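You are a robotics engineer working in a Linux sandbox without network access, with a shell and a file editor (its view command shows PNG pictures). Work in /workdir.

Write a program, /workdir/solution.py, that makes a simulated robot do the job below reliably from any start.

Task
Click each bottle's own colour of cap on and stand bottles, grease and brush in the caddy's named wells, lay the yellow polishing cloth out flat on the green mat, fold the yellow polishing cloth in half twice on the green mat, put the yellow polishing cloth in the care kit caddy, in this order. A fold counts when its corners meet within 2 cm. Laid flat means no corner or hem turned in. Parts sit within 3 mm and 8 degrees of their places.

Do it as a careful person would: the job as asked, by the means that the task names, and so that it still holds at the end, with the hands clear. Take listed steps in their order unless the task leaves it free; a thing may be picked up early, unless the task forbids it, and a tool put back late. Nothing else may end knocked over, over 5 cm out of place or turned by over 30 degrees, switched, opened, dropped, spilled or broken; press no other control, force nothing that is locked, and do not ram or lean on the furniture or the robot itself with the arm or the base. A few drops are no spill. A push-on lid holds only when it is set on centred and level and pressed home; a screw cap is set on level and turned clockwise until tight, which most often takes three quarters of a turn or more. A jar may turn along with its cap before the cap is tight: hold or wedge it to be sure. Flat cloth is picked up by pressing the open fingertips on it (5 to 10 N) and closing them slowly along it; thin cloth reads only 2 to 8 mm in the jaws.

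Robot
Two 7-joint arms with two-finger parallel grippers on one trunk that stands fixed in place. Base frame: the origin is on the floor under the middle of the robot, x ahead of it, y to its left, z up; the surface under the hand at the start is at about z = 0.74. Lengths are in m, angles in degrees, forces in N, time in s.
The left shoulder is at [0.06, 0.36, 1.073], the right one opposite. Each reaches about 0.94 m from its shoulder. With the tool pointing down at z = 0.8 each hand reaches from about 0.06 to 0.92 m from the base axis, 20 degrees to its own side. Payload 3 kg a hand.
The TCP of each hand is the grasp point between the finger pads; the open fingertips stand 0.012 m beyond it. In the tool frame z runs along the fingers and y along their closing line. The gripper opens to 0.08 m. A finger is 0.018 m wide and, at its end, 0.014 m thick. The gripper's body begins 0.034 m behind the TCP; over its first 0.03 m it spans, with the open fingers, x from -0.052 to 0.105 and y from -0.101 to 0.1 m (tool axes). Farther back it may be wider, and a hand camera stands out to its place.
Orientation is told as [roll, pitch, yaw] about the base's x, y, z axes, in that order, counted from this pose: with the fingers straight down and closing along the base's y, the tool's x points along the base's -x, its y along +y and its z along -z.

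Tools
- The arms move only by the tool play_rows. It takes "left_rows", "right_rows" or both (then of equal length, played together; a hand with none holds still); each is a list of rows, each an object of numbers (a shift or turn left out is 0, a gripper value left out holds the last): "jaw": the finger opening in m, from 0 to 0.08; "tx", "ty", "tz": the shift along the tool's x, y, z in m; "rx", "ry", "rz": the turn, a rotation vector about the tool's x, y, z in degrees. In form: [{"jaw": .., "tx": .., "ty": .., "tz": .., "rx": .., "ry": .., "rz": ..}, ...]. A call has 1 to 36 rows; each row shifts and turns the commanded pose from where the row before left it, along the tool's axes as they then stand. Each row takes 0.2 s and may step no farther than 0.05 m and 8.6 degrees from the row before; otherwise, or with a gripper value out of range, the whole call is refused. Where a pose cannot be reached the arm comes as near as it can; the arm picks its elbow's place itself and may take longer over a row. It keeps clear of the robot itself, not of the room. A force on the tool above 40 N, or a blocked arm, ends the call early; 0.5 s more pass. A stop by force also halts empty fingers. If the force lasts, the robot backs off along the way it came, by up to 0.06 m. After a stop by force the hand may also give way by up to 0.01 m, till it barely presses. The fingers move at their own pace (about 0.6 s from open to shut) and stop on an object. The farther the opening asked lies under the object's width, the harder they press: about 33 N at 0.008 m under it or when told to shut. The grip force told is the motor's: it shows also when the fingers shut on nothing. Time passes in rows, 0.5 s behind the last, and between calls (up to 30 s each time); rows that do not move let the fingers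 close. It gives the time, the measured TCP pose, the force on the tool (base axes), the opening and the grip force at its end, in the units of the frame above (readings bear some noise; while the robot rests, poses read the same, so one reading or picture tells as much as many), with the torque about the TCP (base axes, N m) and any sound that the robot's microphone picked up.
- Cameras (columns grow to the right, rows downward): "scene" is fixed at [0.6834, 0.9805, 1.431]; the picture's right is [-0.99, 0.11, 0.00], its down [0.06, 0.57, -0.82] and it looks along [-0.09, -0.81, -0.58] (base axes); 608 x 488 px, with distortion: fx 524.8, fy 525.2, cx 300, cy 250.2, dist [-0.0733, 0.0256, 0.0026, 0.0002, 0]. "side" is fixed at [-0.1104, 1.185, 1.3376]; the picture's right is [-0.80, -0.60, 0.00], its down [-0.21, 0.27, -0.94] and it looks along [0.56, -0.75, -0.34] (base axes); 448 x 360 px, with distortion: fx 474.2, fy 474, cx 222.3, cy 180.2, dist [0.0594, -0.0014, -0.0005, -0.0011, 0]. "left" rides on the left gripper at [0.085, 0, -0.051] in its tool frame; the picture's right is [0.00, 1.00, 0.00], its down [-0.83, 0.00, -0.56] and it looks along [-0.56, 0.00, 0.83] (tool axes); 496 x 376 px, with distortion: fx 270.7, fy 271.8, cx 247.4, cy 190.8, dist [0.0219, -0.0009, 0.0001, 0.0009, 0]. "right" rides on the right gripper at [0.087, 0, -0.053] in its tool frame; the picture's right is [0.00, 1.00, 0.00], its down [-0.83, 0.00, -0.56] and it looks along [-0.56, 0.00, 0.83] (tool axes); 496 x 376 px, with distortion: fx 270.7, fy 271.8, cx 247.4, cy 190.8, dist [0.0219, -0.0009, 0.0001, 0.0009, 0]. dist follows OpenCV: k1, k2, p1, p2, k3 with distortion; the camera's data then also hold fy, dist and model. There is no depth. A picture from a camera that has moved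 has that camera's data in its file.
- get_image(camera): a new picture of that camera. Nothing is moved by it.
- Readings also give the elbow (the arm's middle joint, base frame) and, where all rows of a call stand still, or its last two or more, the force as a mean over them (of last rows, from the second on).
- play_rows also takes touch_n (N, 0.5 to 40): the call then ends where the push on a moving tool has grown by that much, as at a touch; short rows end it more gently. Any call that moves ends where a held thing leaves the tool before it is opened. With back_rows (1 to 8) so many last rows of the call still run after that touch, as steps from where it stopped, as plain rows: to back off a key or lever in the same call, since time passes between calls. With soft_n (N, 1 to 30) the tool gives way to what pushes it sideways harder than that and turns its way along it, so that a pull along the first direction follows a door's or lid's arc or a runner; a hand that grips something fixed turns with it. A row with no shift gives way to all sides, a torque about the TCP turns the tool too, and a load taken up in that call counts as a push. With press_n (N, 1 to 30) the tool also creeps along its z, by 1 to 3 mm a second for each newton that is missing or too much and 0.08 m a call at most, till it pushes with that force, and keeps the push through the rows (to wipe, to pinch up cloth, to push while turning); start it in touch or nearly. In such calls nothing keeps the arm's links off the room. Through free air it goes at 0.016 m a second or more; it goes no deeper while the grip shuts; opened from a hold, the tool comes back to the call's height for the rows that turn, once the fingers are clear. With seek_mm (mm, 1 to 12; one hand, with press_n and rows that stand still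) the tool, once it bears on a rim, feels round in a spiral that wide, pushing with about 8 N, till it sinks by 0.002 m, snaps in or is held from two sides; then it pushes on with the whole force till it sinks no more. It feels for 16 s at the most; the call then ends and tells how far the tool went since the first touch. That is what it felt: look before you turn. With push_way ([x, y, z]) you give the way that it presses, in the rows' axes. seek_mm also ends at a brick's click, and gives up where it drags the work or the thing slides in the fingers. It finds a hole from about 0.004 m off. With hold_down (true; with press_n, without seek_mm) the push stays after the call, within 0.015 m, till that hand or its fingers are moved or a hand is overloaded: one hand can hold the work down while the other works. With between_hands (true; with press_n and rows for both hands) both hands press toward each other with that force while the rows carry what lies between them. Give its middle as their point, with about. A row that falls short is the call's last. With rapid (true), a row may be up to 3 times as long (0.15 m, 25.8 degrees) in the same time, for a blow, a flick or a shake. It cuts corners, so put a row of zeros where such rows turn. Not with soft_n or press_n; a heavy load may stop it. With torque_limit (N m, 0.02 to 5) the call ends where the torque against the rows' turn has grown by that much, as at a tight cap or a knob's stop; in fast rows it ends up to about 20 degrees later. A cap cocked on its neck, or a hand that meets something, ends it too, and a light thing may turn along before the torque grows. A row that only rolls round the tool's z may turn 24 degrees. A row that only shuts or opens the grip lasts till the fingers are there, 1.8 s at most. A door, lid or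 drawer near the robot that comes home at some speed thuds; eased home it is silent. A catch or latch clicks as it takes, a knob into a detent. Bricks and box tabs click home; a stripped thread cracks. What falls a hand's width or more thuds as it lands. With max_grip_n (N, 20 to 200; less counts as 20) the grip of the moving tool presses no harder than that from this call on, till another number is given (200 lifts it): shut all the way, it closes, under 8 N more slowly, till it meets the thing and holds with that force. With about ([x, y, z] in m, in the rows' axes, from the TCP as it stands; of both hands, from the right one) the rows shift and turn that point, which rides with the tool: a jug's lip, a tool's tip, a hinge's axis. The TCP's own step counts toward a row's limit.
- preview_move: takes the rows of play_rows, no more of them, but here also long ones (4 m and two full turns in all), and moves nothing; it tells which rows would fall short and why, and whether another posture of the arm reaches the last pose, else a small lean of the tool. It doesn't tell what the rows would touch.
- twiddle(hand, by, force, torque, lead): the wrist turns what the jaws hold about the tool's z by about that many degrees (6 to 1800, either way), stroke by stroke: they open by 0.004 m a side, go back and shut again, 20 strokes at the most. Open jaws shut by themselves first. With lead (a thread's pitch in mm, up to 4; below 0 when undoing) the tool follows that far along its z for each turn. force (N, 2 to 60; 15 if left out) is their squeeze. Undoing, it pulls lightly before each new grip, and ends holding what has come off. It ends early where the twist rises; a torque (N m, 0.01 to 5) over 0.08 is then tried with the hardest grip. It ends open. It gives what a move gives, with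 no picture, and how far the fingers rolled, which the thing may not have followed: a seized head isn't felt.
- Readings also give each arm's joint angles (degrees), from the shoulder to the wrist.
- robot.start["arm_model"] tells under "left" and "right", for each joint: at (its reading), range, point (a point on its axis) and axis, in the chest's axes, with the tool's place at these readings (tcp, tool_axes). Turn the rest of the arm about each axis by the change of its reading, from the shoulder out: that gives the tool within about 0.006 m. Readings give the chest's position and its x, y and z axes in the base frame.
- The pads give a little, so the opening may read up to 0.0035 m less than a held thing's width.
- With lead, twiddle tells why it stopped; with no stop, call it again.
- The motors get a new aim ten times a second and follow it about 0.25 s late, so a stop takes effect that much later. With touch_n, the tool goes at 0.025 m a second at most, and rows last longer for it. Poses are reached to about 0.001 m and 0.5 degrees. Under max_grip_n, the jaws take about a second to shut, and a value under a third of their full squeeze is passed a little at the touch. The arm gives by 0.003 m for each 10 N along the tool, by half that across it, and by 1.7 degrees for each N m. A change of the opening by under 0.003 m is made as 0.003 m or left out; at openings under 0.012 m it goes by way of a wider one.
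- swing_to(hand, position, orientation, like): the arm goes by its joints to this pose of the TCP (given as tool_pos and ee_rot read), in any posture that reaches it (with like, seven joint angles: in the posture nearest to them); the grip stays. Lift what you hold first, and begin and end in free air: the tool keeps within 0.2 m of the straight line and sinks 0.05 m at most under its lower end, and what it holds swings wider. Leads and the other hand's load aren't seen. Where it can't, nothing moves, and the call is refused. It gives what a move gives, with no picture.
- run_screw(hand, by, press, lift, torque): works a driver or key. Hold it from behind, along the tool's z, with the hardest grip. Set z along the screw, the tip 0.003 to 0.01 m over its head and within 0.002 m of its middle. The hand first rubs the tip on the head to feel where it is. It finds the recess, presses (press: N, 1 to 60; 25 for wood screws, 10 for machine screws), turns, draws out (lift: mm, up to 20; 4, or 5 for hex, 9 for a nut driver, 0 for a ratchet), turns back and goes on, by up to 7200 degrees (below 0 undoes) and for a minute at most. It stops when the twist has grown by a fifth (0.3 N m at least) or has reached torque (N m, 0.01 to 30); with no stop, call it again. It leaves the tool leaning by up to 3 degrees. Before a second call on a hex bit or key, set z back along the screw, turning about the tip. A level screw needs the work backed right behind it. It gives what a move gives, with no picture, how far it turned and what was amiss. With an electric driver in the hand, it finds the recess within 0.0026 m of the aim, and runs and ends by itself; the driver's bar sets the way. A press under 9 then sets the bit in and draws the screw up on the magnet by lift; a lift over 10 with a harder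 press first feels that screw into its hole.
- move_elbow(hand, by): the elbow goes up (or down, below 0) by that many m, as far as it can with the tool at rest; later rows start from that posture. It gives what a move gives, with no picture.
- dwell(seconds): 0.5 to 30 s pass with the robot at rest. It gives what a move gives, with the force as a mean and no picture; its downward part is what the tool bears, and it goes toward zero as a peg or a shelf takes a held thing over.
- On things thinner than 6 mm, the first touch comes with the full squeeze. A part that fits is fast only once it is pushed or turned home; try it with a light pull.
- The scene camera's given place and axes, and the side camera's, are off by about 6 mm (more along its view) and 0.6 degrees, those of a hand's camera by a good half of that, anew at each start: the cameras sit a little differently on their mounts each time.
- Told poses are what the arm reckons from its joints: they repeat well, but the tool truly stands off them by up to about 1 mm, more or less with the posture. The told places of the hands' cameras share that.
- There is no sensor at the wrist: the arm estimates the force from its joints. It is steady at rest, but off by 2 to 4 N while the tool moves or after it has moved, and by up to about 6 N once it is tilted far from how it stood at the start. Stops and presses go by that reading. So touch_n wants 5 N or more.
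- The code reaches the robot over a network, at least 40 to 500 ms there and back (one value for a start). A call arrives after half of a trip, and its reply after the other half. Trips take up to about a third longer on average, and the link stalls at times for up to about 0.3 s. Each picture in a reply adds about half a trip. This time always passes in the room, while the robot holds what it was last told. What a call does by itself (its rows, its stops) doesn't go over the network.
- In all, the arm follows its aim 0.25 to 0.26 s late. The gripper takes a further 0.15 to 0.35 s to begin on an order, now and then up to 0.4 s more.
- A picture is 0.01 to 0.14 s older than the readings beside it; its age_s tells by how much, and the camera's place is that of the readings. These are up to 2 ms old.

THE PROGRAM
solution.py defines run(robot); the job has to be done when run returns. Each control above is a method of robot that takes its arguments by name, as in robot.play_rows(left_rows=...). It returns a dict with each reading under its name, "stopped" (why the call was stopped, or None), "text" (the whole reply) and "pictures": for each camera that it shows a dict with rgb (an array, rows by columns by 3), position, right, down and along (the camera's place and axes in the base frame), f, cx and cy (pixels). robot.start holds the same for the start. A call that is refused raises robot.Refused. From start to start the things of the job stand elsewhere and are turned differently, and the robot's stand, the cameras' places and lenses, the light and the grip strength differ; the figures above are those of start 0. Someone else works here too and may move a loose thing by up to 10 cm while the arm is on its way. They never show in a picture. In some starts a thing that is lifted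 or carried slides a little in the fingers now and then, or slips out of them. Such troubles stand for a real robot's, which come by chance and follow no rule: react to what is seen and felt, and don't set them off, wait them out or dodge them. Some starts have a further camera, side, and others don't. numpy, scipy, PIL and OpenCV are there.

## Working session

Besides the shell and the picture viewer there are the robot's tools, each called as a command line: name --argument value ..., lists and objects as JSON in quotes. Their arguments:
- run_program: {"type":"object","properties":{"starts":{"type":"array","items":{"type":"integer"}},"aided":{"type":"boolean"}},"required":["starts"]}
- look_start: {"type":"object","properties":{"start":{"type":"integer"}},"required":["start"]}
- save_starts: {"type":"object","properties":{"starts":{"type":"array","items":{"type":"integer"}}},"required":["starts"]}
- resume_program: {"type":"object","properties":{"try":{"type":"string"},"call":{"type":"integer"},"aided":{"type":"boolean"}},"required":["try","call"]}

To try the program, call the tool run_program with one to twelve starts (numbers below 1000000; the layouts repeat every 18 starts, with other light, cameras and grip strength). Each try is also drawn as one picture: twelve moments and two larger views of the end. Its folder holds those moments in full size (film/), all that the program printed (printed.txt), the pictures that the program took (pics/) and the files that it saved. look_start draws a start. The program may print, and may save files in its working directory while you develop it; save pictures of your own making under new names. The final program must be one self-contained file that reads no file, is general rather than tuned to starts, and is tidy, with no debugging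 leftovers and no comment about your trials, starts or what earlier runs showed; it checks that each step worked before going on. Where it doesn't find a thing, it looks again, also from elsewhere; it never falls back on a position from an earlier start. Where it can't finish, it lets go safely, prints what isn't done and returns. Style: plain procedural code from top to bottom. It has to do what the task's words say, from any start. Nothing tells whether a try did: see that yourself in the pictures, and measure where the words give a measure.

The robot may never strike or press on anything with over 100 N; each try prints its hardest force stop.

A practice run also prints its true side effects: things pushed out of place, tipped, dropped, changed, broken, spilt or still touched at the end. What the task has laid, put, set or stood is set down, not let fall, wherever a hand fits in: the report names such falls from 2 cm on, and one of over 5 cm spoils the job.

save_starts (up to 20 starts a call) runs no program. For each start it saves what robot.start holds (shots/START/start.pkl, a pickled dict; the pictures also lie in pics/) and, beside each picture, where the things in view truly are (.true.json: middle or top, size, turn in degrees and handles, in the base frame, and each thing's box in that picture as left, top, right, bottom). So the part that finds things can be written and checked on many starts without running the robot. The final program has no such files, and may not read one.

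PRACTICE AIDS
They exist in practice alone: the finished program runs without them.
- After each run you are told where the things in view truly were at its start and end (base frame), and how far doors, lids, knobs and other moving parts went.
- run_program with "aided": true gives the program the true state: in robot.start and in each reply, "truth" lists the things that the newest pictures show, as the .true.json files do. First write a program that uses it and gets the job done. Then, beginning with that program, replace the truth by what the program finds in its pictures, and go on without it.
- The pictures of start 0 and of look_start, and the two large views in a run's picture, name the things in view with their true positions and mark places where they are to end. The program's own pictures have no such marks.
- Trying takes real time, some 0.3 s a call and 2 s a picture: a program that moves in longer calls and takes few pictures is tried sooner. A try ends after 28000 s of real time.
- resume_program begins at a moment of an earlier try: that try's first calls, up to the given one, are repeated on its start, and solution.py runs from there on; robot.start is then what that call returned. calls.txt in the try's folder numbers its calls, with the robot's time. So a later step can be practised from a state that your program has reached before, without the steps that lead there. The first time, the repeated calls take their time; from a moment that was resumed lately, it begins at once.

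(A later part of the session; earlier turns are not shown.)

```bash
cd /workdir && cat src/p4_cloth.py | head -420
```

```text
# ---------------------------------------------------------------- pinching the cloth

def strong_hand():
    """The hand that reaches more of the mat."""
    return min(HANDS, key=lambda hand: distance(world['mat'], shoulder(hand)))


def see_cloth(span=0.4):
    """Looks at the whole cloth with a free hand's camera, from farther and from elsewhere if need be."""
    hands = [hand for hand in HANDS if hand not in world['pinched']]
    for count, place in enumerate([None] * 3 + [place for lookout in CLOTH_LOOKOUTS for place in (lookout, None)]):
        try:
            view = look_at(bench_point(*place) if place else at_height(world['cloth'], TABLE), span + 0.04 * (count % 3), hands)
        except Trouble as trouble:
            print(f'Could not look for the cloth from one place: {trouble}.')
            continue
        note_heaps(view)
        for hand in world['pinched']:
            view = hiding(view, box_corners(aims[hand], hand_boxes(0.0)))
        cloth = find_cloth(view)
        if cloth and cloth['area'] > 0.006:
            world['cloth'], world['eye'] = cloth['middle'], view['at']
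            if cloth['whole'] or world['pinched']:
                return cloth
    raise Trouble('the cloth is not to be seen')


def brushing(places, height):
    """How deep the ends of a hand's body would dip into the T-shirt at some places, with the TCP at a height over the bench."""
    heights = cv2.dilate(world['heaps']['orange'], disc(2))
    cells = np.clip(np.round(grid_cells(world['heap_grid'], places)).astype(int), 0, np.array(heights.shape[::-1]) - 1)
    return np.maximum(heights[cells[..., 1], cells[..., 0]] - height - 0.03, 0)


def misses_at(spot):
    return sum(distance(spot['at'], place) < 0.03 for place in world['missed'])


def pinch_for(spot):
    """How a spot is pinched: with the fingers wider apart and farther on the cloth after each miss there."""
    how, misses = PINCHES[spot['kind']], misses_at(spot)
    return {**how, 'jaw': min(how['jaw'] + 0.01 * misses, 0.08), 'inset': how['inset'] + 0.005 * misses,
            'least': how['least'] if misses < 2 else EMPTY}


def pinch_options(hand, spot, closing, slack):
    """The costs and poses of a hand that pinches a spot on the cloth's edge, closing along a way or within some slack of it."""
    if distance(spot['at'], shoulder(hand)) > 0.9 or misses_at(spot) > (1 if spot['kind'] == 'corner' else 2):
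        return []
    points, inward, how, options = clutter('yellow', 'orange'), angle_of(spot['inward']), pinch_for(spot), []
    for turn in range(-slack, slack + 1, 15):
        askew = wrap(closing + turn - inward, 180)
        way, bias = heading(inward + askew), np.clip(askew, -45, 45) * (spot['kind'] == 'corner')
        point = spot['at'] + how['inset'] * heading(inward - 0.5 * bias) + how['depth'] * way
        cost = abs(turn) / 20 + max(abs(askew) - 50, 0) / 10 + 40 * brushing(point + np.outer([-0.1, 0.1], way), TIP).max()
        if all(on_firm_ground(place) for place in point + np.outer([-0.5, 0, 0.5], how['jaw'] * way)):
            point, yaws = at_height(point, floor_at(point) + TIP), closing + turn + np.array([-90, 90])
            options += [(cost + more, pose)
                        for more, pose in poses_at(hand, point, yaws, how['jaw'], points, range(-30, 31, 6), lean=how['roll'] * way)]
    return options


def on_firm_ground(place):
    """Whether a fingertip at a place has the bench or the tray's floor under it, and can't catch the caddy's walls."""
    local = caddy_coords(place)
    return on_bench(place, 0.006) and ((np.abs(local) > CADDY_SIZE / 2 + 0.016).any() or (np.abs(local - TRAY) < TRAY_HALF - 0.016).all())


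def pair_options(left, right, slack):
    """The costs and poses of both hands pinching a spot each, their pads in one line and their cameras best outside."""
    line, options = unit(right['at'] - left['at']), []
    for hand, spot, inward in zip(HANDS, (left, right), (line, -line)):
        own = [(cost + 1.5 * (heading(pose[3]) @ inward < 0), pose) for cost, pose in pinch_options(hand, spot, angle_of(line) + 90, slack)]
        options.append(sorted(own, key=lambda option: option[0])[:12 if slack else None])
    pairs = [(a[0] + b[0] + crowding(poses), poses) for a, b in itertools.product(*options) for poses in [{'left': a[1], 'right': b[1]}]]
    return sorted((pair for pair in pairs if np.isfinite(pair[0])), key=lambda pair: pair[0])[:30]


def crowding(poses):
    gap = arms_gap(poses)
    return 200 * max(0.033 - gap, 0) if gap > CROWD else np.inf


def closing_rows(pose, spot):
    """Rows that shut the fingers. In a sweep the inner one stays put and pins all layers."""
    how = pinch_for(spot)
    if not how['sweep']:
        return [{'jaw': 0.0}, {}]
    side = np.sign(tool_axes(pose)[:2, 1] @ spot['inward'])
    openings = np.append(np.linspace(how['jaw'], 0.013, int((how['jaw'] - 0.013) / 0.006) + 1), 0.0)
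    return [{'jaw': float(after), 'ty': float(side * min(before - after, 0.008) / 2)}
            for before, after in zip(openings, openings[1:])] + [{}] * 4


def pinch(poses, spots):
    """Brings one or both hands over their spots, looks again where those lie, presses on them and shuts the fingers."""
    starts, hows = {}, {hand: pinch_for(spot) for hand, spot in spots.items()}
    for hand in sorted(poses, key=lambda hand: hand == strong_hand()):
        pose, spot = poses[hand], spots[hand]
        above = shifted(pose, dz=0.1)
        aside = shifted(above, *0.07 * unit((pose - aims[OTHER[hand]])[:2]))
        travel(hand, aside if world['pinched'] and can_reach(hand, aside) else above, jaw=hows[hand]['jaw'])
        world['pinched'].add(hand)
        move(hand, above)
        shift = spot_again(look(hand), spot, world['eye']) - spot['at']
        pose = shifted(pose, *(shift if spot['kind'] == 'corner' else shift @ spot['inward'] * spot['inward']))
        starts[hand] = shifted(pose, *-0.012 * tool_axes(pose)[:, 2])
    move_hands({hand: [shifted(pose, dz=0.03)] for hand, pose in starts.items()}, step=0.015)
    move_hands({hand: [pose] for hand, pose in starts.items()}, step=0.005, touch_n=12)
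    rows = {hand: [{}] * 7 + closing_rows(poses[hand], spots[hand]) for hand in poses}
    rows = {hand + '_rows': own + [{}] * (max(map(len, rows.values())) - len(own)) for hand, own in rows.items()}
    stopped = call('play_rows', **rows, press_n=max(how['press'] for how in hows.values()), max_grip_n=20)['stopped']
    aims.update({hand: measured_pose(hand) for hand in poses})
    if not stopped and all(width(hand) >= hows[hand]['least'] for hand in poses):
        if max(map(width, poses)) > JAMMED:
            set_jaws(poses, 0.0, max_grip_n=200)
        move_hands({hand: [shifted(aims[hand], dz=0.03)] for hand in poses}, step=0.015, rest=1)
    missed = [spots[hand]['at'] for hand in poses if stopped or width(hand) < hows[hand]['least']]
    world['missed'] += missed
    if missed:
        raise Trouble(stopped or 'the fingers did not get hold of the cloth')


def check_pinches(hands=HANDS, least=EMPTY):
    if any(width(hand) < least for hand in hands):
        raise Trouble('the fingers do not hold the cloth')


def skimming(pose, z, jaw=0.0):
    """The same pose at the height where its lowest fingertip is at z."""
    return shifted(pose, dz=z - box_corners(pose, hand_boxes(jaw)[len(HAND_BOXES):])[:, 2].min())


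def farthest(hand, forward):
    """The pose that a hand comes to if it goes as much of a level way forward as it can."""
    poses = [lifted(hand, shifted(aims[hand], *share * np.array(forward)), 0.0) for share in (1.0, 0.8, 0.6, 0.4, 0.2)]
    return next((pose for pose in poses if can_reach(hand, pose) and room_gap(pose) > 0.002), aims[hand])


def release(*hands, forward=(0.0, 0.0)):
    """Opens the fingers and draws the hands back, after going some way forward: the rear finger then smooths the pinched edge out."""
    make_way(hands[0], [lifted(hands[0], aims[hands[0]], TRAVEL_Z)])
    swept = {hand: farthest(hand, forward) for hand in hands}
    move_hands({hand: [farthest(hand, 0.008 * unit(np.array(forward)))] for hand in hands}, jaw=0.018, rest=2)
    clear = {hand: shifted(pose, *-0.05 * tool_axes(pose)[:, 2]) for hand, pose in swept.items()}
    move_hands({hand: [swept[hand], clear[hand], lifted(hand, clear[hand], TRAVEL_Z)] for hand in hands}, step=0.012)
    world['pinched'] -= set(hands)


def put_cloth_down(turning):
    """After a mishap: lays what still hangs from the hands on the bench and lets go of it."""
    holders = [hand for hand in world['pinched'] if EMPTY <= width(hand) < 0.012]
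    if any(aims[hand][2] > MAT_TOP + 0.07 or not on_bench(aims[hand], 0.012) for hand in holders):
        keeper = 'right' if 'right' in holders else 'left'
        if OTHER[keeper] in world['pinched']:
            release(OTHER[keeper])
        drag_by_one(keeper, turning)
    elif holders:
        move_hands({hand: [shifted(aims[hand], dz=min(floor_at(aims[hand][:2]) + 0.025 - aims[hand][2], 0.0))] for hand in holders},
                   step=0.015)
    if world['pinched']:
        release(*world['pinched'])


# ---------------------------------------------------------------- laying the cloth

def note_laid(middle, leading=(), by=None):
    """Keeps where the cloth now lies, where the hands let go of it, and by what they held it."""
    world.update({'cloth': middle, 'leading': list(leading), 'laid by': by, 'missed': []})


def kite_plan(hand, turning):
    """The poses in which a hand drags the cloth up over the bench's edge, in the right hand's reach and as far as it can."""
    points, options = clutter('yellow', 'orange'), []
    for short in (0.0, 0.06, 0.12):
        places = KITE_PATH - np.outer(KITE_PATH[:, 0] > 0, [short, 0.0])
        lanes = [max(u for u in np.arange(-0.4, -0.159, 0.005) if distance(bench_point(u, -along), shoulder('right')) < reach)
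                 for (along, _), reach in zip(places, (0.77, 0.81, 0.83, 0.83, 0.79))]
        for yaw in yaw_choices(hand, bench_point(-0.2, 0.0), world['mat_yaw'], 15):
            path = [reaching(hand, bench_point(u, -along, MAT_TOP + up), yaw) for u, (along, up) in zip(lanes, places)]
            askew = abs(wrap(yaw - world['mat_yaw'] - 15, 180))
            cost = askew / 20 + abs(yaw - bearing(hand, path[-1])) / 100 if turning else abs(yaw - aims[hand][3])
            options.append((cost + strain(hand, list(np.linspace(path[-2], path[-1], 8)) + path, points), path))
        if cheapest(options):
            return cheapest(options)[1]
    raise Trouble('the hand has no way to lay the cloth')


def drag_by_one(hand, turning=True):
    """Hangs the cloth from one hand in front of the bench and drags it up over the edge. It trails out as a kite."""
    path = [reaching(hand, at_height(aims[hand], MAT_TOP + KITE_PATH[0, 1] + 0.04), aims[hand][3]), *kite_plan(hand, turning)]
    make_way(hand, path)
    move(hand, *path[:2], step=0.03, rest=1)
    check_pinches([hand])
    move(hand, *path[2:4], step=0.025)
    move(hand, *path[4:], step=0.018)
    note_laid((path[-1][:2] + path[-2][:2]) / 2, [path[-1][:2]], 'corner')
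    raise_elbow(hand, 20)
    check_pinches([hand])


def station(sweep, along, up, roll=0.0):
    """The poses of both hands at one place of a sweep, their fingers pointing back by some roll.

    A sweep has a base point and a way to go, the line from the left hand to the right one and their span,
    and for each hand a grip: its yaw off that line, and how far its fingers lean toward the other hand.
    """
    way, line = heading(sweep['way']), heading(sweep['line'])
    return {hand: reaching(hand, at_height(sweep['base'] + along * way + side * sweep['span'] / 2 * line, MAT_TOP + up),
                           sweep['line'] + sweep[hand][0], -side * sweep[hand][1] * line - roll * way)
            for hand, side in zip(HANDS, (-1, 1))}


def sweep_of(poses):
    """The sweep on which two hands stand."""
    line = wrap(angle_of(poses['right'] - poses['left']) + 90) - 90
    return {'base': (poses['left'] + poses['right'])[:2] / 2, 'way': 0.0, 'line': line, 'span': distance(poses['left'], poses['right']),
            **{hand: np.array([poses[hand][3] - line, -side * poses[hand][4:] @ heading(line)]) for hand, side in zip(HANDS, (-1, 1))}}


def strain(hand, poses, points):
    """What it costs a hand to pass through some poses of a sweep."""
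    free = all(can_reach(hand, pose) and room_gap(pose, 0.03, points) > 0.002 and wrist_clears(hand, pose, points) for pose in poses)
    return max(np.linalg.norm(pose[4:]) for pose in poses) / 20 if free else np.inf


def edge_sketches(span, skew, run):
    """Sweeps that drag the cloth up over the bench's front edge, the right hand leading by some skew; each with a cost."""
    end, line = bench_point(0.012 - MAT_SIZE[0] / 2, -run)[:2], wrap(world['mat_yaw'] + skew - 90) - 90
    for slant in (0, 8, 16):
        way = world['mat_yaw'] - 90 + slant
        yield slant / 8, {'base': end - span / 2 * heading(line) - run * heading(way), 'way': way, 'line': line, 'span': span}


def open_sketches(span, places, ground):
    """For each line and way, the cost and the sweep whose base suits the arms best, with a stretch of its way lying on the mat."""
    bases = make_grid(bench_point(-0.08, 0.0), world['mat_yaw'], 0.15, 0.15, 0.006).reshape(-1, 2)
    natural = angle_of(sum(heading(bearing(hand, bench_point(-0.1, 0.0))) for hand in HANDS)) - 90
    for line, side in itertools.product(natural + wrap(world['mat_yaw'] + np.arange(0, 360, 10) - natural), (90, -90)):
        way, across = heading(line + side), heading(line)
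        patch = bases[:, None] + [along * way + aside * (span / 2 + 0.01) * across for along in ground for aside in (-1, 1)]
        costs = 300 * np.maximum(np.abs(bench_coords(patch)) + 0.006 - MAT_SIZE / 2, 0).max(axis=(1, 2))
        for hand, aside in zip(HANDS, (-1, 1)):
            spots = bases[:, None] + np.outer(places[:, 0], way) + aside * span / 2 * across
            far = np.linalg.norm(spots - shoulder(hand)[:2], axis=2).max(axis=1)
            costs += far + 25 * np.maximum(far - 0.79, 0) + 1000 * np.maximum(far - 0.885, 0)
            costs += 40 * np.maximum(*(brushing(spots + end * way, places[:, 1]).max(axis=1) for end in (-0.1, 0.1)))
        if abs(line - natural) < 80:
            yield costs.min(), {'base': bases[costs.argmin()], 'way': line + side, 'line': line, 'span': span}


def plan_sweep(sketches, places):
    """The best of some sketched sweeps, with the grips in which the arms pass its places (along, up); None if they can't."""
    points, now, plans = clutter('yellow', 'orange'), sweep_of(aims) if world['pinched'] else None, []
    for cost, sketch in sorted(sketches, key=lambda sketch: sketch[0])[:14]:
        grips = []
        for hand in HANDS:
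            options = []
            for grip in itertools.product(range(-360, 541, 180), (0, 6, 12, 18, 24)):
                if not -230 < (sketch['line'] + grip[0] - bearing(hand, sketch['base'])) * (1 if hand == 'left' else -1) < 135:
                    continue
                poses = [station({**sketch, 'left': grip, 'right': grip}, *place)[hand] for place in places]
                if np.isfinite(strain(hand, poses, points)):
                    change = np.abs(grip - now[hand]) @ [1 / 20, 1 / 60] if now else grip[1] / 20
                    options.append((change + strain(hand, poses, points), np.array(grip, float), poses))
            grips.append(options)
        for left, right in itertools.product(*grips):
            crowded = max(crowding({'left': a, 'right': b}) for a, b in zip(left[2], right[2])) / (3 if now else 1)
            turn = abs(sketch['line'] - now['line']) / 60 if now else 0
            plans.append((cost + left[0] + right[0] + crowded + turn, {**sketch, 'left': left[1], 'right': right[1]}))
    return cheapest(plans) and cheapest(plans)[1]


def follow(stations, **options):
    move_hands({hand: [poses[hand] for poses in stations] for hand in HANDS}, **options)
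    check_pinches()


def lay_by_two(shape, skew=0.0):
    """Hangs the cloth from both hands and drags it out on the mat, over the bench's edge if the arms can do that. Gives the way."""
    now, (path, open_path) = sweep_of(aims), TWO_HAND_PATHS[shape]
    sweep = plan_sweep(edge_sketches(now['span'], skew, path[-1, 0]), path)
    if sweep is None:
        path, half = open_path, SIDE / (4 if shape == 'halved' else 2)
        sweep = plan_sweep(open_sketches(now['span'], path[[0, -1]], (-half, half)), path[[0, -2, -1]])
    if sweep is None:
        raise Trouble('the arms have no way to lay the cloth')
    goal = {**sweep, 'base': sweep['base'] + path[0, 0] * heading(sweep['way']), 'way': 0.0}
    rise = []
    for share, up in ((0.1, 0.4), (0.25, 0.7), (0.45, 0.95), (0.6, 1.0), (0.8, 1.0)):
        between = {key: now[key] + min(share * (2 if key in HANDS else 1), 1) * (goal[key] - now[key]) for key in now}
        rise.append(station(between, 0.0, up * path[0, 1]))
    follow(rise + [station(sweep, *path[0])], step=0.022, rest=3)
    follow([station(sweep, *place) for place in path[1:]], step=0.015)
    note_laid(sweep['base'], [aims[hand][:2] for hand in HANDS if shape != 'halved'])
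    release(*HANDS, forward=0.025 * heading(sweep['way']))
    return sweep['way']


# ---------------------------------------------------------------- spreading the cloth

def lies_open(cloth):
    """Whether the cloth is a full square with straight hems, all of it on the mat. Its corners may still be curled."""
    if cloth['area'] < 0.99 * SIDE ** 2 or (np.abs(bench_coords(cloth['outline'])) > MAT_SIZE / 2 + 0.012).any():
        return False
    corners = np.array([corner['at'] for corner in square_corners(cloth)])
    return np.linalg.norm(corners - np.roll(corners, 1, axis=0), axis=1).min() > SIDE - 0.004


def curled_corners(cloth):
    """The corners that may be turned in. One that has been stroked out may stay a little more curled."""
    return [corner for corner in square_corners(cloth) if corner['short'] > CURLED + 0.0015 * world['strokes']]


def smooth_corner(corner):
    """Strokes a curled corner outward with shut fingers that skim the cloth. Tells whether a hand can do that."""
    points, inward, options = clutter('yellow', 'orange'), corner['inward'], []
    for hand, turn in itertools.product(HANDS, range(-90, 90, 15)):
        for yaw in yaw_choices(hand, corner['at'], angle_of(inward) + turn):
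            start, end = (skimming(reaching(hand, at_height(corner['at'] + depth * inward, SKIM + 0.02), yaw), SKIM)
                          for depth in (0.06, 0.002))
            path = [lifted(hand, start, SKIM + 0.06), shifted(start, dz=0.01), start, end, lifted(hand, end, SKIM + 0.04)]
            dip = brushing(end[:2] + np.outer([-0.1, 0.1], heading(yaw + 90)), TIP).max()
            options.append((abs(turn) / 60 + abs(yaw - bearing(hand, end)) / 120 + 40 * dip + strain(hand, path, points), hand, path))
    if not cheapest(options):
        return False
    _, hand, path = cheapest(options)
    travel(hand, path[0], jaw=0.0)
    move(hand, *path[1:], step=0.01)
    move(hand, lifted(hand, path[-1], TRAVEL_Z))
    return True


def just_held(corner):
    return any(distance(corner['at'], place) < 0.06 for place in world['leading'])


def whole_hems(cloth):
    """The pairs of tips that look like the two ends of a hem, each with its flaws; those that were just held count as flawed."""
    corners = [corner for corner in cloth['corners'] if corner['quality'] > 0.25]
    hems = [(hem_flaws(cloth, *ends), ends) for ends in itertools.permutations(corners, 2)]
    hems = [hem for hem in hems if hem[0] < 5]
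    if cloth['area'] > 0.9 * SIDE ** 2:
        tips = box_tips(cloth)
        hems += [(6 + ((distance(a['at'], b['at']) - SIDE) / 0.012) ** 2, (a, b)) for a, b in zip(tips, tips[1:] + tips[:1])]
    return [(flaws + 2 * sum(map(just_held, ends)), ends) for flaws, ends in hems]


def lay_by_hem(cloth):
    """Lays the cloth out by the two corners of a hem. Tells whether it shows one that the hands can take."""
    best = cheapest((flaws + cost / 3, poses, {'left': left, 'right': right}) for flaws, ends in whole_hems(cloth)
                    for left, right in (ends, ends[::-1]) for cost, poses in pair_options(left, right, 30))
    if best:
        pinch(*best[1:])
        lay_by_two('whole')
    return bool(best)


def lay_by_corner(cloth):
    """Takes the tip that is likeliest to be a corner, or else any part of the cloth, and drags it out. The right hand keeps its hold."""
    inside = [{'kind': 'body', 'at': tip, 'inward': unit(cloth['middle'] - tip), 'quality': 0.0}
              for angle in range(0, 360, 45) for tip in [tip_of(cloth['outline'], cloth['middle'], heading(angle), 1.0)]]
    for spots in (cloth['corners'], inside):
        merits = [3 * spot['quality'] + 10 * distance(spot['at'], cloth['middle']) - 2 * just_held(spot) for spot in spots]
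        best = cheapest((cost / 6 - merit + (hand == 'left'), hand, pose, spot) for merit, spot in zip(merits, spots) for hand in HANDS
                        for cost, pose in pinch_options(hand, spot, angle_of(spot['inward']), 75))
        if best:
            _, hand, pose, spot = best
            pinch({hand: pose}, {hand: spot})
            drag_by_one(hand)
            if hand == 'left':
                release(hand)
            return
    raise Trouble('no hand can get at the cloth')


def take_head(cloth):
    """The right hand takes the head of the kite that the left one has laid. Tells whether it can."""
    way = heading(world['mat_yaw'] - 90)
    head = {'kind': 'corner', 'at': tip_of(cloth['outline'], world['leading'][0], way, 0.06), 'inward': -way}
    best = head['at'] is not None and cheapest(pinch_options('right', head, world['mat_yaw'] + 105, 30))
    if best:
        pinch({'right': best[1]}, {'right': head})
    return bool(best)


def lay_by_side(cloth):
    """While the right hand holds the kite's head, takes one of its side tips and lays it out by both: that frees a whole hem."""
    held, options = aims['right'][:2], []
    tail = np.linalg.norm(cloth['outline'] - held, axis=1).max()
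    for side in (90, -90):
        outward = heading(angle_of(cloth['middle'] - held) + side)
        tip = tip_of(cloth['outline'], held, outward, min(0.31, max(tail - 0.03, 0.25)))
        if tip is not None and distance(tip, held) > 0.17:
            quality = max((corner['quality'] for corner in cloth['corners'] if distance(corner['at'], tip) < 0.015), default=0.0)
            merit = 30 * (tip - held) @ outward + 2 * quality - 25 * abs(distance(tip, held) - SIDE + 0.01)
            corner = {'kind': 'corner', 'at': tip, 'inward': -outward}
            options += [(cost + crowding({'left': pose, 'right': aims['right']}) - merit, pose, corner)
                        for cost, pose in pinch_options('left', corner, angle_of(tip - held) + 90, 45)]
    if cheapest(options):
        _, pose, corner = cheapest(options)
        pinch({'left': pose}, {'left': corner})
        lay_by_two('roughly', 10.0)
    else:
        release('right')


def spread(cloth):
    """Takes one step toward a flat cloth. A hem that didn't open the cloth out isn't tried again."""
    world['strokes'], world['spines'] = 0, []
    if world['pinched']:
        lay_by_side(cloth)
        world['laid by'] = 'side'
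    elif (world['laid by'] != 'hem' or cloth['area'] > 0.75 * SIDE ** 2) and lay_by_hem(cloth):
        world['laid by'] = 'hem'
    elif world['laid by'] != 'corner' or not take_head(cloth):
        lay_by_corner(cloth)
    return True
```

```bash
cd /workdir && tail -n +421 src/p4_cloth.py; cat ed.py; cat t75.py; cat off.py
```

```text
# ---------------------------------------------------------------- folding and stowing the cloth

def is_folded(cloth, folds):
    """Whether the outline is the full rectangle that so many good folds leave."""
    (least, most), size = FOLDED[folds], np.array(rectangle(cloth['outline'])[2:])
    return (least < size).all() and (size < most).all() and cloth['area'] > 0.84 * size.prod()


def side_middle(cloth, kind, a, b):
    """The spot on the outline halfway from one corner to the next, anticlockwise."""
    inward = heading(angle_of(b - a) + 90)
    return {'kind': kind, 'at': tip_of(cloth['outline'], (a + b) / 2, -inward, 0.04, 2.0), 'inward': inward}


def fold_middle(cloth, kind, spine):
    """The middle of the fold that faces some way."""
    tips = [tip['at'] for tip in box_tips(cloth)]
    return min((side_middle(cloth, kind, tips[k - 1], tips[k]) for k in range(4)), key=lambda spot: spot['inward'] @ heading(spine))


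def fold_once(cloth):
    """Lifts the cloth by its middle line, so that both halves hang together, and lays it down. Tells whether the hands can do that."""
    corners = [corner['at'] for corner in square_corners(cloth)]
    middles = [side_middle(cloth, 'hem', corners[k - 1], corners[k]) for k in range(4)]
    pairs = [{'left': middles[k], 'right': middles[k - 2]} for k in range(4)]
    best = cheapest((cost, poses, spots) for spots in pairs for cost, poses in pair_options(spots['left'], spots['right'], 0))
    if best:
        pinch(*best[1:])
        world['spines'] = [lay_by_two('halved')]
    return bool(best)


def fold_twice(cloth):
    """Lifts the once folded cloth by its centre, so that all four corners hang together, and drags it up over the bench's edge.

    It comes to lie with its second fold on the caddy's side. Tells whether the hand can do that.
    """
    hand, spot, points, options = strong_hand(), fold_middle(cloth, 'centre', world['spines'][0]), clutter('yellow', 'orange'), []
    lean, way = heading(world['mat_yaw']), heading(world['mat_yaw'] - 90)
    for (cost, pose), u in itertools.product(pinch_options(hand, spot, angle_of(spot['inward']) + 90, 0), (-0.09, -0.11)):
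        for yaw in yaw_choices(hand, bench_point(u, 0.0), pose[3] + angle_of(-lean) - angle_of(spot['inward']), 360):
            path = [reaching(hand, bench_point(u, -along, MAT_TOP + up), yaw, tilt * lean) for along, up, tilt in CENTRE_PATH]
            awkward = abs(pose[4:] @ spot['inward'] - 18) / 4 + abs(yaw - pose[3]) / 200
            options.append((cost + awkward + strain(hand, path, points), pose, path))
    if not cheapest(options):
        return False
    _, pose, path = cheapest(options)
    make_way(hand, [pose, *path])
    pinch({hand: pose}, {hand: spot})
    move(hand, reaching(hand, at_height(aims[hand], path[0][2]), aims[hand][3], -CENTRE_PATH[0][2] * spot['inward']), step=0.012)
    move(hand, path[0], step=0.025, rest=5)
    move(hand, *path[1:], step=0.012)
    check_pinches([hand])
    release(hand, forward=0.025 * way)
    note_laid(path[-1][:2] - 0.07 * way)
    world['spines'] = [angle_of(way + lean), angle_of(way - lean)]
    return True


def stow_cloth(cloth):
    """Takes the folded cloth by its last fold and draws it, low so that its layers stay together, over the rim into the caddy's tray.

    Tells whether the hand can do that.
    """
    search('caddy')
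    tray, way = caddy_points(world['caddy'], TRAY), world['mat_yaw'] + 180 + wrap(world['caddy'][2] - world['mat_yaw'], 90)
    hand, spot, points, options = strong_hand(), fold_middle(cloth, 'spine', world['spines'][1]), clutter('yellow'), []
    for cost, pose in pinch_options(hand, spot, angle_of(spot['inward']), 0):
        yaw = pose[3] + wrap(way - angle_of(-spot['inward']))
        path = [reaching(hand, at_height(tray + along * heading(way), CADDY_FLOOR + up), yaw) for along, up in STOW_PATH]
        options.append((cost + strain(hand, path, points[points[:, 2] > CADDY_TOP]), pose, path))
    if floor_at(cloth['middle']) == CADDY_FLOOR or not cheapest(options):
        return False
    _, pose, path = cheapest(options)
    make_way(hand, [pose, *path])
    pinch({hand: pose}, {hand: spot})
    move(hand, *path, step=0.01, turn=4)
    check_pinches([hand], PINCHES['spine']['least'])
    move(hand, path[-1], jaw=0.03, rest=3)
    release(hand)
    note_laid(tray)
    world['spines'], world['strokes'] = [spine + path[0][3] - pose[3] for spine in world['spines']], 0
    return True


def even_layers(cloth):
    """Strokes the stowed cloth's top layer lightly toward the corners that stick out under it. Tells whether a hand can do that."""
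    world['strokes'] += 1
    gap, middle = corner_gap(cloth), rectangle(cloth['outline'])[0]
    start, yaws = at_height(middle, CADDY_FLOOR + TIP + 0.015), world['caddy'][2] + np.arange(0, 360, 90)
    best = cheapest((cost, hand, pose) for hand in HANDS
                    for cost, pose in poses_at(hand, start, yaws, 0.04, clutter('yellow'), range(-18, 19, 6)))
    if not best or world['strokes'] > 4:
        return False
    _, hand, pose = best
    travel(hand, shifted(pose, dz=0.02), jaw=0.04)
    move(hand, pose, step=0.01)
    move(hand, shifted(pose, dz=-0.015), step=0.002, touch_n=5)
    end = shifted(aims[hand], *min(np.linalg.norm(gap) - 0.002, 0.02) * unit(gap))
    move(hand, end, shifted(end, dz=0.01), step=0.005)
    move(hand, lifted(hand, end, TRAVEL_Z))
    return True


def in_tray(cloth):
    return (np.abs(caddy_coords(cloth['outline']) - TRAY) < 0.095).all()


def smooth(cloth):
    """Smooths the curled corners of a cloth that lies open. Tells whether the hands can do that."""
    corners = curled_corners(cloth)
    world['strokes'] += 1
    return world['strokes'] <= 2 and all(map(smooth_corner, corners))


def next_step(cloth):
    """What the cloth calls for as it lies; None if it is folded and stowed."""
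    folds = len(world['spines'])
    if not folds:
        return spread if world['pinched'] or not lies_open(cloth) else smooth if curled_corners(cloth) else fold_once
    gap = np.linalg.norm(corner_gap(cloth)) if folds == 2 else 0.0
    if folds == 2 and in_tray(cloth):
        return None if is_folded(cloth, 2) and gap < min(0.7 + 0.1 * world['strokes'], 1) * CORNER_GAP else even_layers
    if is_folded(cloth, folds) and gap < CORNER_GAP:
        return fold_twice if folds == 1 else stow_cloth
    print('The fold is not good enough; the cloth is spread out again.')
    return spread


def cloth_step():
    """Looks at the cloth and does what it calls for; where that can't be done, spreads it anew. Tells whether the job is done."""
    cloth = see_cloth(0.25 if len(world['spines']) == 2 else 0.4)
    step = next_step(cloth)
    if step and not step(cloth):
        spread(cloth)
    return step is None


def find_mat_closely():
    """Corrects the mat's place from a hand camera's view of all of it."""
    mat = find_mat([look_at(bench_point(-0.03, 0.0), 0.42)])
    if mat and distance(mat[0], world['mat']) < 0.04:
        world['mat'], world['mat_yaw'] = mat
H,M,V,P,C,R,D=['src/%s.py'%n for n in('p0_head','p1_motion','p2_vision','p3_parts','p4_cloth','p5_run','dev')]
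def sub(path, old, new, count=1):
    s=open(path).read()
    assert s.count(old)>=1, (path, old[:60])
    open(path,'w').write(s.replace(old,new,count))
def between(path,a,b,new):
    s=open(path).read(); i=s.index(a); j=s.index(b,i+1) if b else len(s); open(path,'w').write(s[:i]+new+s[j:])
from off import *
G=load(*all_parts()); globals().update(G)
for run,k in (('074_start66',51),('074_start61',66),('074_start67',102)):
    L=log(run); v=restore(G,L[k]); cl=find_cloth(v)
    print(run,[(bench_coords(c['at']).round(3).tolist(),round(c['quality'],2),[len(pinch_options(h,c,angle_of(c['inward']),75)) for h in HANDS]) for c in cl['corners']])
    restore(G,L[k+2]); print('  pinch at',[bench_coords(measured_pose(h)).round(3) for h in HANDS])
import pickle,json,glob,numpy as np,cv2,time,os
def load(*parts):
    src=''.join(open(f'/workdir/src/{p}.py').read() for p in parts); g={}; exec(compile(src,'sol','exec'),g); return g
def all_parts(): return [os.path.basename(f)[:-3] for f in sorted(glob.glob('/workdir/src/p[0-9]_*.py'))]
def start_truth(s):
    T={}
    for f in glob.glob(f'/workdir/shots/{s}/pics/*.true.json'):
        d=json.load(open(f)); d=d['things'] if 'things' in d else list(d.values())[0]
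        for t in d: T[(t['name'],tuple(t.get('centre',t.get('top'))))]=t
    return list(T.values())
def restore(G,l):
    G['readings'].update(l['S']); w=G['world']; w.clear(); w.update(pickle.loads(l['world'])); G['mounts'].clear(); G['mounts'].update(l['mounts']); G['aims'].update(l['aims'])
    w.setdefault('fallen',set()); w.setdefault('dropped',set())
    if 'mat' in w: w['heap_grid']=G['make_grid'](G['bench_point'](-0.1,-0.15),w['mat_yaw'],0.5,0.36,0.01)
    p=dict(l['pic']); p['rgb']=cv2.imdecode(p['rgb'],1); return G['prepared'](p,l['cam'])
def log(run): return pickle.load(open(f'/workdir/runs/{run}/log.pkl','rb'))
def sheet(ims,cols,out='/workdir/v/a.png',scale=1.0,tags=None):
    ims=[np.clip(i,0,255).astype(np.uint8) for i in ims]; ims=[np.dstack([i]*3) if i.ndim==2 else i.copy() for i in ims]
    ims=[cv2.resize(i,None,fx=scale,fy=scale,interpolation=cv2.INTER_AREA) for i in ims]
    h=max(i.shape[0] for i in ims); w=max(i.shape[1] for i in ims); W=np.zeros((h*((len(ims)+cols-1)//cols),w*cols,3),np.uint8)
    for k,i in enumerate(ims):
        if tags: cv2.putText(i,str(tags[k]),(3,13),0,0.45,(255,0,255),1,cv2.LINE_AA)
        W[h*(k//cols):h*(k//cols)+i.shape[0],w*(k%cols):w*(k%cols)+i.shape[1]]=i
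    cv2.imwrite(out,W[...,::-1])
```

```bash
cd /workdir && cat src/p2_vision.py | head -330
```

```text
# ---------------------------------------------------------------- pictures

def prepared(picture, camera):
    """A picture with its camera's pose as arrays, its colour maps, and the pixels that no finger hides."""
    view = {'camera': camera, 'rgb': balanced(picture['rgb'].astype(np.float32)),
            'told': (np.array(picture['position']), np.array([picture[name] for name in ('right', 'down', 'along')])),
            'lens': np.array([[picture['f'], 0, picture['cx']], [0, picture.get('fy', picture['f']), picture['cy']], [0, 0, 1]]),
            'dist': np.array(picture.get('dist', np.zeros(5)), float)}
    view = mounted(view, mounts.get(camera, np.zeros(6)))
    view.update(colour_maps(view['rgb']), free=np.ones(view['rgb'].shape[:2], np.float32))
    if camera in HANDS:
        pose = measured_pose(camera)
        for box in hand_boxes(width(camera))[len(HAND_BOXES):]:
            view = hiding(view, box_corners(pose, [box]))
    return view


def hiding(view, points, margin=4):
    """The view without the patch that some points span."""
    free, hull = view['free'].copy(), cv2.convexHull(project(view, points).astype(np.int32))
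    cv2.polylines(cv2.fillConvexPoly(free, hull, 0.0), [hull], True, 0.0, 2 * margin)
    return {**view, 'free': free}


def mounted(view, mount):
    """The view with its camera shifted (mm) and turned (degrees) in its own axes."""
    point, axes = view['told']
    turn = Rotation.from_rotvec(mount[3:], degrees=True).as_matrix()
    return {**view, 'at': point + mount[:3] @ axes / 1000, 'axes': turn.T @ axes}


def look(camera):
    return prepared(call('get_image', camera=camera)['pictures'][camera], camera)


def ramp(value, low, high):
    return np.clip((value - low) / (high - low), 0, 1).astype(np.float32)


def balanced(rgb):
    """The picture without the colour cast that its grey things show."""
    pixels = rgb[::4, ::4].reshape(-1, 3)
    top = pixels.max(axis=1)
    grey = (top > 50) & (top < 240) & (pixels.min(axis=1) > 0.68 * top) & (pixels @ [-0.5, 1, -0.5] < 0.07 * top)
    if grey.sum() < 200:
        return rgb
    cast = np.median(pixels[grey] / pixels[grey].mean(axis=1, keepdims=True), axis=0)
    glare = ramp(rgb.min(axis=2, keepdims=True), 225, 250)
    return rgb / (cast + glare * (cast.min() - cast))


def colour_maps(rgb):
    """For each colour of the job, how surely each pixel has it (0 to 1)."""
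    r, g, b = cv2.GaussianBlur(rgb, (0, 0), 0.7).transpose(2, 0, 1)
    top, low = np.maximum(np.maximum(r, g), b) + 10, np.minimum(np.minimum(r, g), b)
    redness = (r - g) / np.maximum(r - b, 1)
    warm = ramp((r - b) / top, 0.25, 0.45)
    greenness = g - (r + b) / 2
    greenish = ramp(greenness / top, 0.07, 0.13) * ramp((g - np.maximum(r, b)) / top, 0.0, 0.06)
    of_mat = greenness[(greenish > 0.9) & (greenness < 0.22 * top)]
    glaring = ramp(greenness / (np.percentile(of_mat, 80) if len(of_mat) > 3000 else 20), 1.25, 1.55)
    return {'blue': ramp((b - np.maximum(r, 0.9 * g)) / np.minimum(top, 150), 0.14, 0.32), 'mat': greenish,
            'green': greenish * np.maximum(ramp(greenness / top, 0.235, 0.3), glaring),
            'yellow': warm * ramp(redness, 0.46, 0.41) * ramp((g - b) / top, 0.22, 0.32),
            'wood': warm * ramp(redness, 0.36, 0.41) * ramp(redness, 0.64, 0.58),
            'orange': warm * ramp(redness, 0.58, 0.64),
            'grey': ramp((top - 10 - low) / top, 0.3, 0.2), 'light': np.log(low + 10),
            'cream': np.log(low + 10) + 1.5 * np.clip(np.log((r + 10) / (b + 10)), -0.1, 0.1)}


def project(view, points):
    local = (np.asarray(points, float) - view['at']) @ view['axes'].T
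    x, y = np.moveaxis(local[..., :2] / np.maximum(local[..., 2:], 1e-3), -1, 0)
    k1, k2, p1, p2, k3 = view['dist']
    r2 = np.minimum(x * x + y * y, 4.0)
    gain = 1 + k1 * r2 + k2 * r2 ** 2 + k3 * r2 ** 3
    bent = np.stack([x * gain + 2 * p1 * x * y + p2 * (r2 + 2 * x * x), y * gain + p1 * (r2 + 2 * y * y) + 2 * p2 * x * y], -1)
    return np.clip(bent * np.diag(view['lens'])[:2] + view['lens'][:2, 2], -2000, 2000)


def on_level(view, pixels, z):
    """Where the rays through some pixels meet the level z."""
    flat = cv2.undistortPoints(np.asarray(pixels, float).reshape(-1, 1, 2), view['lens'], view['dist']).reshape(-1, 2)
    rays = np.column_stack([flat, np.ones(len(flat))]) @ view['axes']
    return view['at'][:2] + rays[:, :2] * (np.reshape(z, (-1, 1)) - view['at'][2]) / np.minimum(rays[:, 2:], -1e-3)


def make_grid(middle, yaw, half_length, half_width, cell):
    """Level points in rows and columns; the columns advance along the yaw."""
    along, across = (np.arange(-round(half / cell), round(half / cell) + 1) * cell for half in (half_length, half_width))
    return middle[:2] + along[None, :, None] * heading(yaw) + across[:, None, None] * heading(yaw + 90)


def grid_points(grid, cells):
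    return grid[0, 0] + np.asarray(cells, float) @ np.array([grid[0, 1] - grid[0, 0], grid[1, 0] - grid[0, 0]])


def grid_cells(grid, points):
    return (points - grid[0, 0]) @ np.linalg.inv(np.array([grid[0, 1] - grid[0, 0], grid[1, 0] - grid[0, 0]]))


def from_above(view, grid, z, *names):
    """The named maps of a view as they would look from straight above, if all lay on the level z."""
    pixels = project(view, np.dstack([grid, np.full(grid.shape[:2], z)])).astype(np.float32)
    return [cv2.remap(view[name], pixels, None, cv2.INTER_LINEAR) for name in names]


def disc(radius):
    return cv2.getStructuringElement(cv2.MORPH_ELLIPSE, (2 * radius + 1, 2 * radius + 1))


def blobs(mask, least=1):
    """The connected patches of a mask, largest first, each as its cells (column, row)."""
    count, labels, stats, _ = cv2.connectedComponentsWithStats(mask.astype(np.uint8))
    order = [k for k in 1 + np.argsort(-stats[1:count, cv2.CC_STAT_AREA]) if stats[k, cv2.CC_STAT_AREA] >= least]
    return [np.argwhere(labels == k)[:, ::-1] for k in order[:40]]


def rectangle(points):
    """Middle, yaw of the long side, length and breadth of the least rectangle round some points."""
    middle, (a, b), yaw = cv2.minAreaRect((points * 1000).astype(np.float32))
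    return np.array(middle) / 1000, yaw if a >= b else yaw + 90, max(a, b) / 1000, min(a, b) / 1000


# ---------------------------------------------------------------- finding the mat, the wall and the caddy

def find_mat(views):
    """The mat's middle and the yaw of its long side, pointing away from the robot; None if it isn't seen."""
    grid = make_grid(np.array([0.65, 0.0]), 0, 0.6, 1.0, 0.004)
    best = None
    for view in views:
        green = cv2.morphologyEx((from_above(view, grid, MAT_TOP, 'mat')[0] > 0.5).astype(np.uint8), cv2.MORPH_OPEN, disc(7))
        for cells in blobs(green, 3000)[:1]:
            middle, yaw, length, breadth = rectangle(grid_points(grid, cells))
            error = abs(length - MAT_SIZE[0]) + abs(breadth - MAT_SIZE[1]) + (0 if view['camera'] in HANDS else 0.015)
            yaw = angle_of(middle) + wrap(yaw - angle_of(middle), 180)
            if error < 0.12 and (best is None or error < best[0]):
                best = error, middle + (MAT_SIZE[0] - length) / 2 * heading(yaw), yaw
    return best and best[1:]


def find_wall(views):
    """The v of the bench's back edge: the first long step in brightness behind the mat."""
    grid = make_grid(bench_point(-0.1, -0.55), world['mat_yaw'], 0.4, 0.2, 0.004)
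    edges = []
    for view in views:
        light, free, grey = from_above(view, grid, TABLE, 'light', 'free', 'grey')
        clear = cv2.erode((free * grey > 0.5).astype(np.uint8), disc(3)) > 0
        steps = np.where(clear, cv2.Sobel(cv2.GaussianBlur(light, (0, 0), 1.5), -1, 0, 1) / 8, np.nan)
        profile = np.array([abs(np.nanmedian(row)) if np.isfinite(row).sum() > 30 else 0.0 for row in steps])
        strong = np.flatnonzero(profile > max(0.012, 0.5 * profile.max()))
        if len(strong):
            edges.append(bench_coords(grid[strong[-1], 0])[1] - 0.005)
    return float(np.median(edges)) if edges else None


def find_words(view, middle, reach):
    """White words on a dark ground near a point: for each its pixel, its place and its length."""
    grid = make_grid(middle, 0, reach, reach, 0.0006)
    light, free, grey = from_above(view, grid, CADDY_TOP, 'light', 'free', 'grey')
    ground = cv2.morphologyEx(cv2.GaussianBlur(light, (0, 0), 1.0), cv2.MORPH_OPEN, disc(12))
    shine = np.clip(np.exp(light - ground) - 1.2, 0, None) * (grey > 0.3)
    letters = (shine > np.maximum(0.3, 0.3 * cv2.dilate(shine, disc(8)))).astype(np.uint8)
    inside = cv2.erode((free > 0.5).astype(np.uint8), disc(4))
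    words = []
    for cells in blobs(cv2.morphologyEx(letters, cv2.MORPH_CLOSE, disc(4)), 300):
        place, yaw, length, breadth = rectangle(grid_points(grid, cells))
        if 0.018 < length < 0.07 and 0.005 < breadth < 0.018 and inside[cells[:, 1], cells[:, 0]].all():
            place = grid_points(grid, cells.mean(axis=0))
            words.append({'pixel': project(view, at_height(place, CADDY_TOP)), 'yaw': yaw, 'length': length, 'breadth': breadth})
    return words


def caddy_points(caddy, local):
    """Points of the caddy (u along its row of wells, v toward its tray) in the base frame."""
    return caddy[:2] + np.asarray(local)[..., :2] @ np.array([heading(caddy[2]), heading(caddy[2] + 90)])


def find_caddy(view, near, reach=0.25):
    """The caddy's x, y and yaw from its labels, with the pairs (label, pixel) behind them; or None."""
    words = find_words(view, near, reach)
    pairs = [(k, word, on_level(view, word['pixel'], label[2])[0]) for word in words for k, label in enumerate(LABELS)
             if abs(word['length'] - label[3]) < 0.003 and abs(word['breadth'] - label[4]) < 0.003]
    best = None
    for (k1, word1, at1), (k2, word2, at2) in itertools.combinations(pairs, 2):
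        if k1 == k2 or abs(distance(at1, at2) - distance(LABELS[k1], LABELS[k2])) > 0.004:
            continue
        yaw = angle_of(at2 - at1) - angle_of(LABELS[k2] - LABELS[k1])
        caddy = np.array([*(at1 - caddy_points([0, 0, yaw], LABELS[k1])), yaw])
        agree = [(k, word, at) for k, word, at in pairs
                 if distance(at, caddy_points(caddy, LABELS[k])) < 0.005 and abs(wrap(word['yaw'] - yaw, 180)) < 12]
        score = len(agree) - 50 * sum(abs(word['length'] - LABELS[k, 3]) for k, word, _ in agree)
        if 'caddy' in world:
            score += (abs(wrap(yaw - world['caddy'][2])) < 40) * (0.9 if distance(caddy, world['caddy']) < 0.015 else 0.3)
        if score > 2.4 and (best is None or score > best[0]):
            best = score, caddy, agree
    if best is None:
        return None
    _, caddy, agree = best
    labels, places = LABELS[[k for k, _, _ in agree]], np.array([at for _, _, at in agree])
    caddy = least_squares(lambda guess: 1000 * (caddy_points(guess, labels) - places).ravel(), caddy, loss='soft_l1').x
    return caddy, [(k, word['pixel']) for k, word, _ in agree]


def fit_mount(sightings, caddy):
    """How a hand's camera sits on its mount, from several views of the labels; also the mean miss in mm."""
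    def misses(unknown):
        found = [1000 * (on_level(mounted(view, unknown[:6]), [pixel for _, pixel in seen], LABELS[[k for k, _ in seen], 2])
                         - caddy_points(unknown[6:] * [0.001, 0.001, 1], LABELS[[k for k, _ in seen]])).ravel()
                 for view, seen in sightings]
        return np.concatenate(found + [0.3 * unknown[:6] / [3, 3, 3, 0.35, 0.35, 0.35]])
    fit = least_squares(misses, np.concatenate([np.zeros(6), caddy * [1000, 1000, 1]]), loss='soft_l1', f_scale=0.4)
    return fit.x[:6], np.abs(fit.fun[:-6]).mean()


# ---------------------------------------------------------------- finding the parts

def outline(name, section, yaw, fallen):
    """Points round a stretch of a part, given as pairs of height and radius, about the place under its middle.

    The top of a fallen part points along the yaw.
    """
    if name == 'brush':
        points = np.array([[a, b, z] for z, radius in section for a in np.linspace(-0.5, 0.5, 7) * BRUSH_LENGTH for b in (-radius, radius)])
    else:
        points = np.array([[*(radius * heading(angle)), z] for z, radius in section for angle in range(0, 360, 15)])
    if fallen:
        points = points[:, [2, 0, 1]] + [-part_height(name) / 2, 0, foot_radius(name)]
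    return np.column_stack([points[:, :2] @ [heading(yaw), heading(yaw + 90)], points[:, 2]])


def silhouette(view, grid, level, name, foot, yaw, fallen=False):
    """How a view shows a part on a grid at some level: 2 where it has its colour, 1 for the rest of it."""
    canvas, from_foot = np.zeros(grid.shape[:2], np.uint8), fallen and (view['at'] - foot)[:2] @ heading(yaw) < 0
    for coloured, section in sections(name)[::-1 if from_foot else 1]:
        rays = foot + outline(name, section, yaw, fallen) - view['at']
        cells = grid_cells(grid, view['at'][:2] + rays[:, :2] * (level - view['at'][2]) / rays[:, 2:])
        cv2.fillConvexPoly(canvas, cv2.convexHull(np.round(cells * 16).astype(np.int32)), 2 if coloured else 1, shift=4)
    return canvas


def stencil(view, grid, level, name, foot, yaw):
    """Weights that add up to 1 where a standing part's colour should show and to -1 on a band round the part."""
    canvas = silhouette(view, grid, level, name, foot, yaw)
    band = (cv2.dilate(canvas, disc(round(0.004 / distance(grid[0, 0], grid[0, 1])))) > 0) & (canvas == 0)
    return ((canvas == 2) / max((canvas == 2).sum(), 1) - band / max(band.sum(), 1)).astype(np.float32)


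def sections(name):
    """A part's stretches from the foot up, each with whether it bears the part's colour."""
    part = PARTS[name]
    if world['capped'].get(name):
        return part['sections'] + [(True, [(part['seat'], CAP_RADIUS), (part['seat'] + CAP_HEIGHT, CAP_RADIUS)])]
    return part['sections']


def skin(name, foot, yaw):
    """Points all over a part."""
    profile = np.array([level for _, section in sections(name) for level in section])
    heights = np.linspace(0, profile[-1, 0], 12)
    radii = np.interp(heights, *profile[np.argsort(profile[:, 0])].T)
    return foot + outline(name, np.column_stack([heights, radii]), yaw, name in world['fallen'])


def part_height(name):
    return sections(name)[-1][1][-1][0]


def foot_radius(name):
    return PARTS[name]['sections'][0][1][0][1]


def fit_lid(view, foot, reach, cell):
    """Seeks the grease tub's pale round lid by its edge. Gives how well it fits (0 to 1), the foot and a yaw."""
    radius, level = foot_radius('grease'), foot[2] + part_height('grease')
    grid = make_grid(foot, 0, reach + radius + 0.004, reach + radius + 0.004, cell)
    cream, free, grey = from_above(view, grid, level, 'cream', 'free', 'grey')
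    blur = max(0.8 * cell, (view['at'][2] - level) / view['lens'][0, 0])
    slopes = np.array(np.gradient(cv2.GaussianBlur(cream, (0, 0), blur / cell), cell))[::-1]
    slopes *= cv2.erode(free, disc(1 + round(2 * blur / cell))) / np.hypot(np.linalg.norm(slopes, axis=0), 0.02 / blur)
    offsets = make_grid(np.zeros(2), 0, radius + 0.004, radius + 0.004, cell).transpose(2, 0, 1)
    spans = np.linalg.norm(offsets, axis=0) + 1e-9
    ring, inside = np.exp(-0.5 * ((spans - radius) / blur) ** 2), spans < radius - 0.002
    scores = sum(cv2.matchTemplate(slope.astype(np.float32), (-offset / spans * ring / ring.sum()).astype(np.float32), cv2.TM_CCORR)
                 for slope, offset in zip(slopes, offsets))
    scores *= ramp(cv2.matchTemplate(grey, (inside / inside.sum()).astype(np.float32), cv2.TM_CCORR), 0.4, 0.7)
    near_best = np.clip(scores - scores.max() + 0.03, 0, None)
    row, column = (np.average(index, weights=near_best) - size // 2 for index, size in zip(np.indices(scores.shape), scores.shape))
    return float(scores.max()), foot + [column * cell, row * cell, 0], 0.0


def fit_part(view, name, foot, yaw=0.0, reach=0.008, cell=0.0005):
    """Slides a part's stencil over a view. Gives how well it fits at best (0 to 1), the foot and the yaw."""
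    if name == 'grease':
        return fit_lid(view, foot, reach, cell)
    level = foot[2] + 0.8 * part_height(name)
    slant = distance(foot, view['at']) / max(view['at'][2] - foot[2] - part_height(name), 0.03)
    half = 0.045 + part_height(name) * min(slant, 1.5)
    yaws = yaw + np.arange(-6.0, 6.1, 1.0) if name == 'brush' else [0.0]
    for _ in range(2):
        grid = make_grid(foot, 0, half + reach, half + reach, cell)
        colour, free = from_above(view, grid, level, PARTS[name]['colour'], 'free')
        margin = round(reach / cell)
        inner = grid[margin:-margin, margin:-margin]
        scores = np.array([cv2.matchTemplate(colour * free, stencil(view, inner, level, name, foot, turn), cv2.TM_CCORR)
                           for turn in yaws])
        near_best = np.clip(scores - scores.max() + 0.01, 0, None)
        turn, row, column = (np.average(index, weights=near_best) for index in np.indices(scores.shape))
        foot, yaw = foot + [(column - margin) * cell, (row - margin) * cell, 0], float(np.interp(turn, range(len(yaws)), yaws))
        reach, yaws = 4 * cell, yaw + np.arange(-2.0, 2.1, 0.5) if name == 'brush' else [0.0]
    return float(scores.max()), foot, yaw


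def edge_field(maps, faint):
    """The edges in some maps as two planes: a vector at twice an edge's angle, of length 1 unless the edge is faint."""
    slopes = np.array([np.gradient(cv2.GaussianBlur(plane.astype(np.float32), (0, 0), 1.0)) for plane in maps])
    field = ((slopes[:, 1] + 1j * slopes[:, 0]) ** 2).sum(axis=0)
    field /= np.abs(field) + faint ** 2
    return np.dstack([field.real, field.imag]).astype(np.float32)


def fit_edges(views, name, near, yaws, fallen, reach, cell):
    """Slides a part's edges and colour over those of some views. Gives how well they fit at best (0 to 1), the place and the yaw."""
    foot, margin = at_height(near, floor_at(near, fallen)), round(reach / cell)
    grid, level = make_grid(foot, 0, 0.09 + reach, 0.09 + reach, cell), foot[2] + (foot_radius(name) if fallen else part_height(name) / 2)
    scores = np.zeros((len(yaws), 2 * margin + 1, 2 * margin + 1))
    for view in views:
        rgb, colour, free = from_above(view, grid, level, 'rgb', PARTS[name]['colour'], 'free')
```

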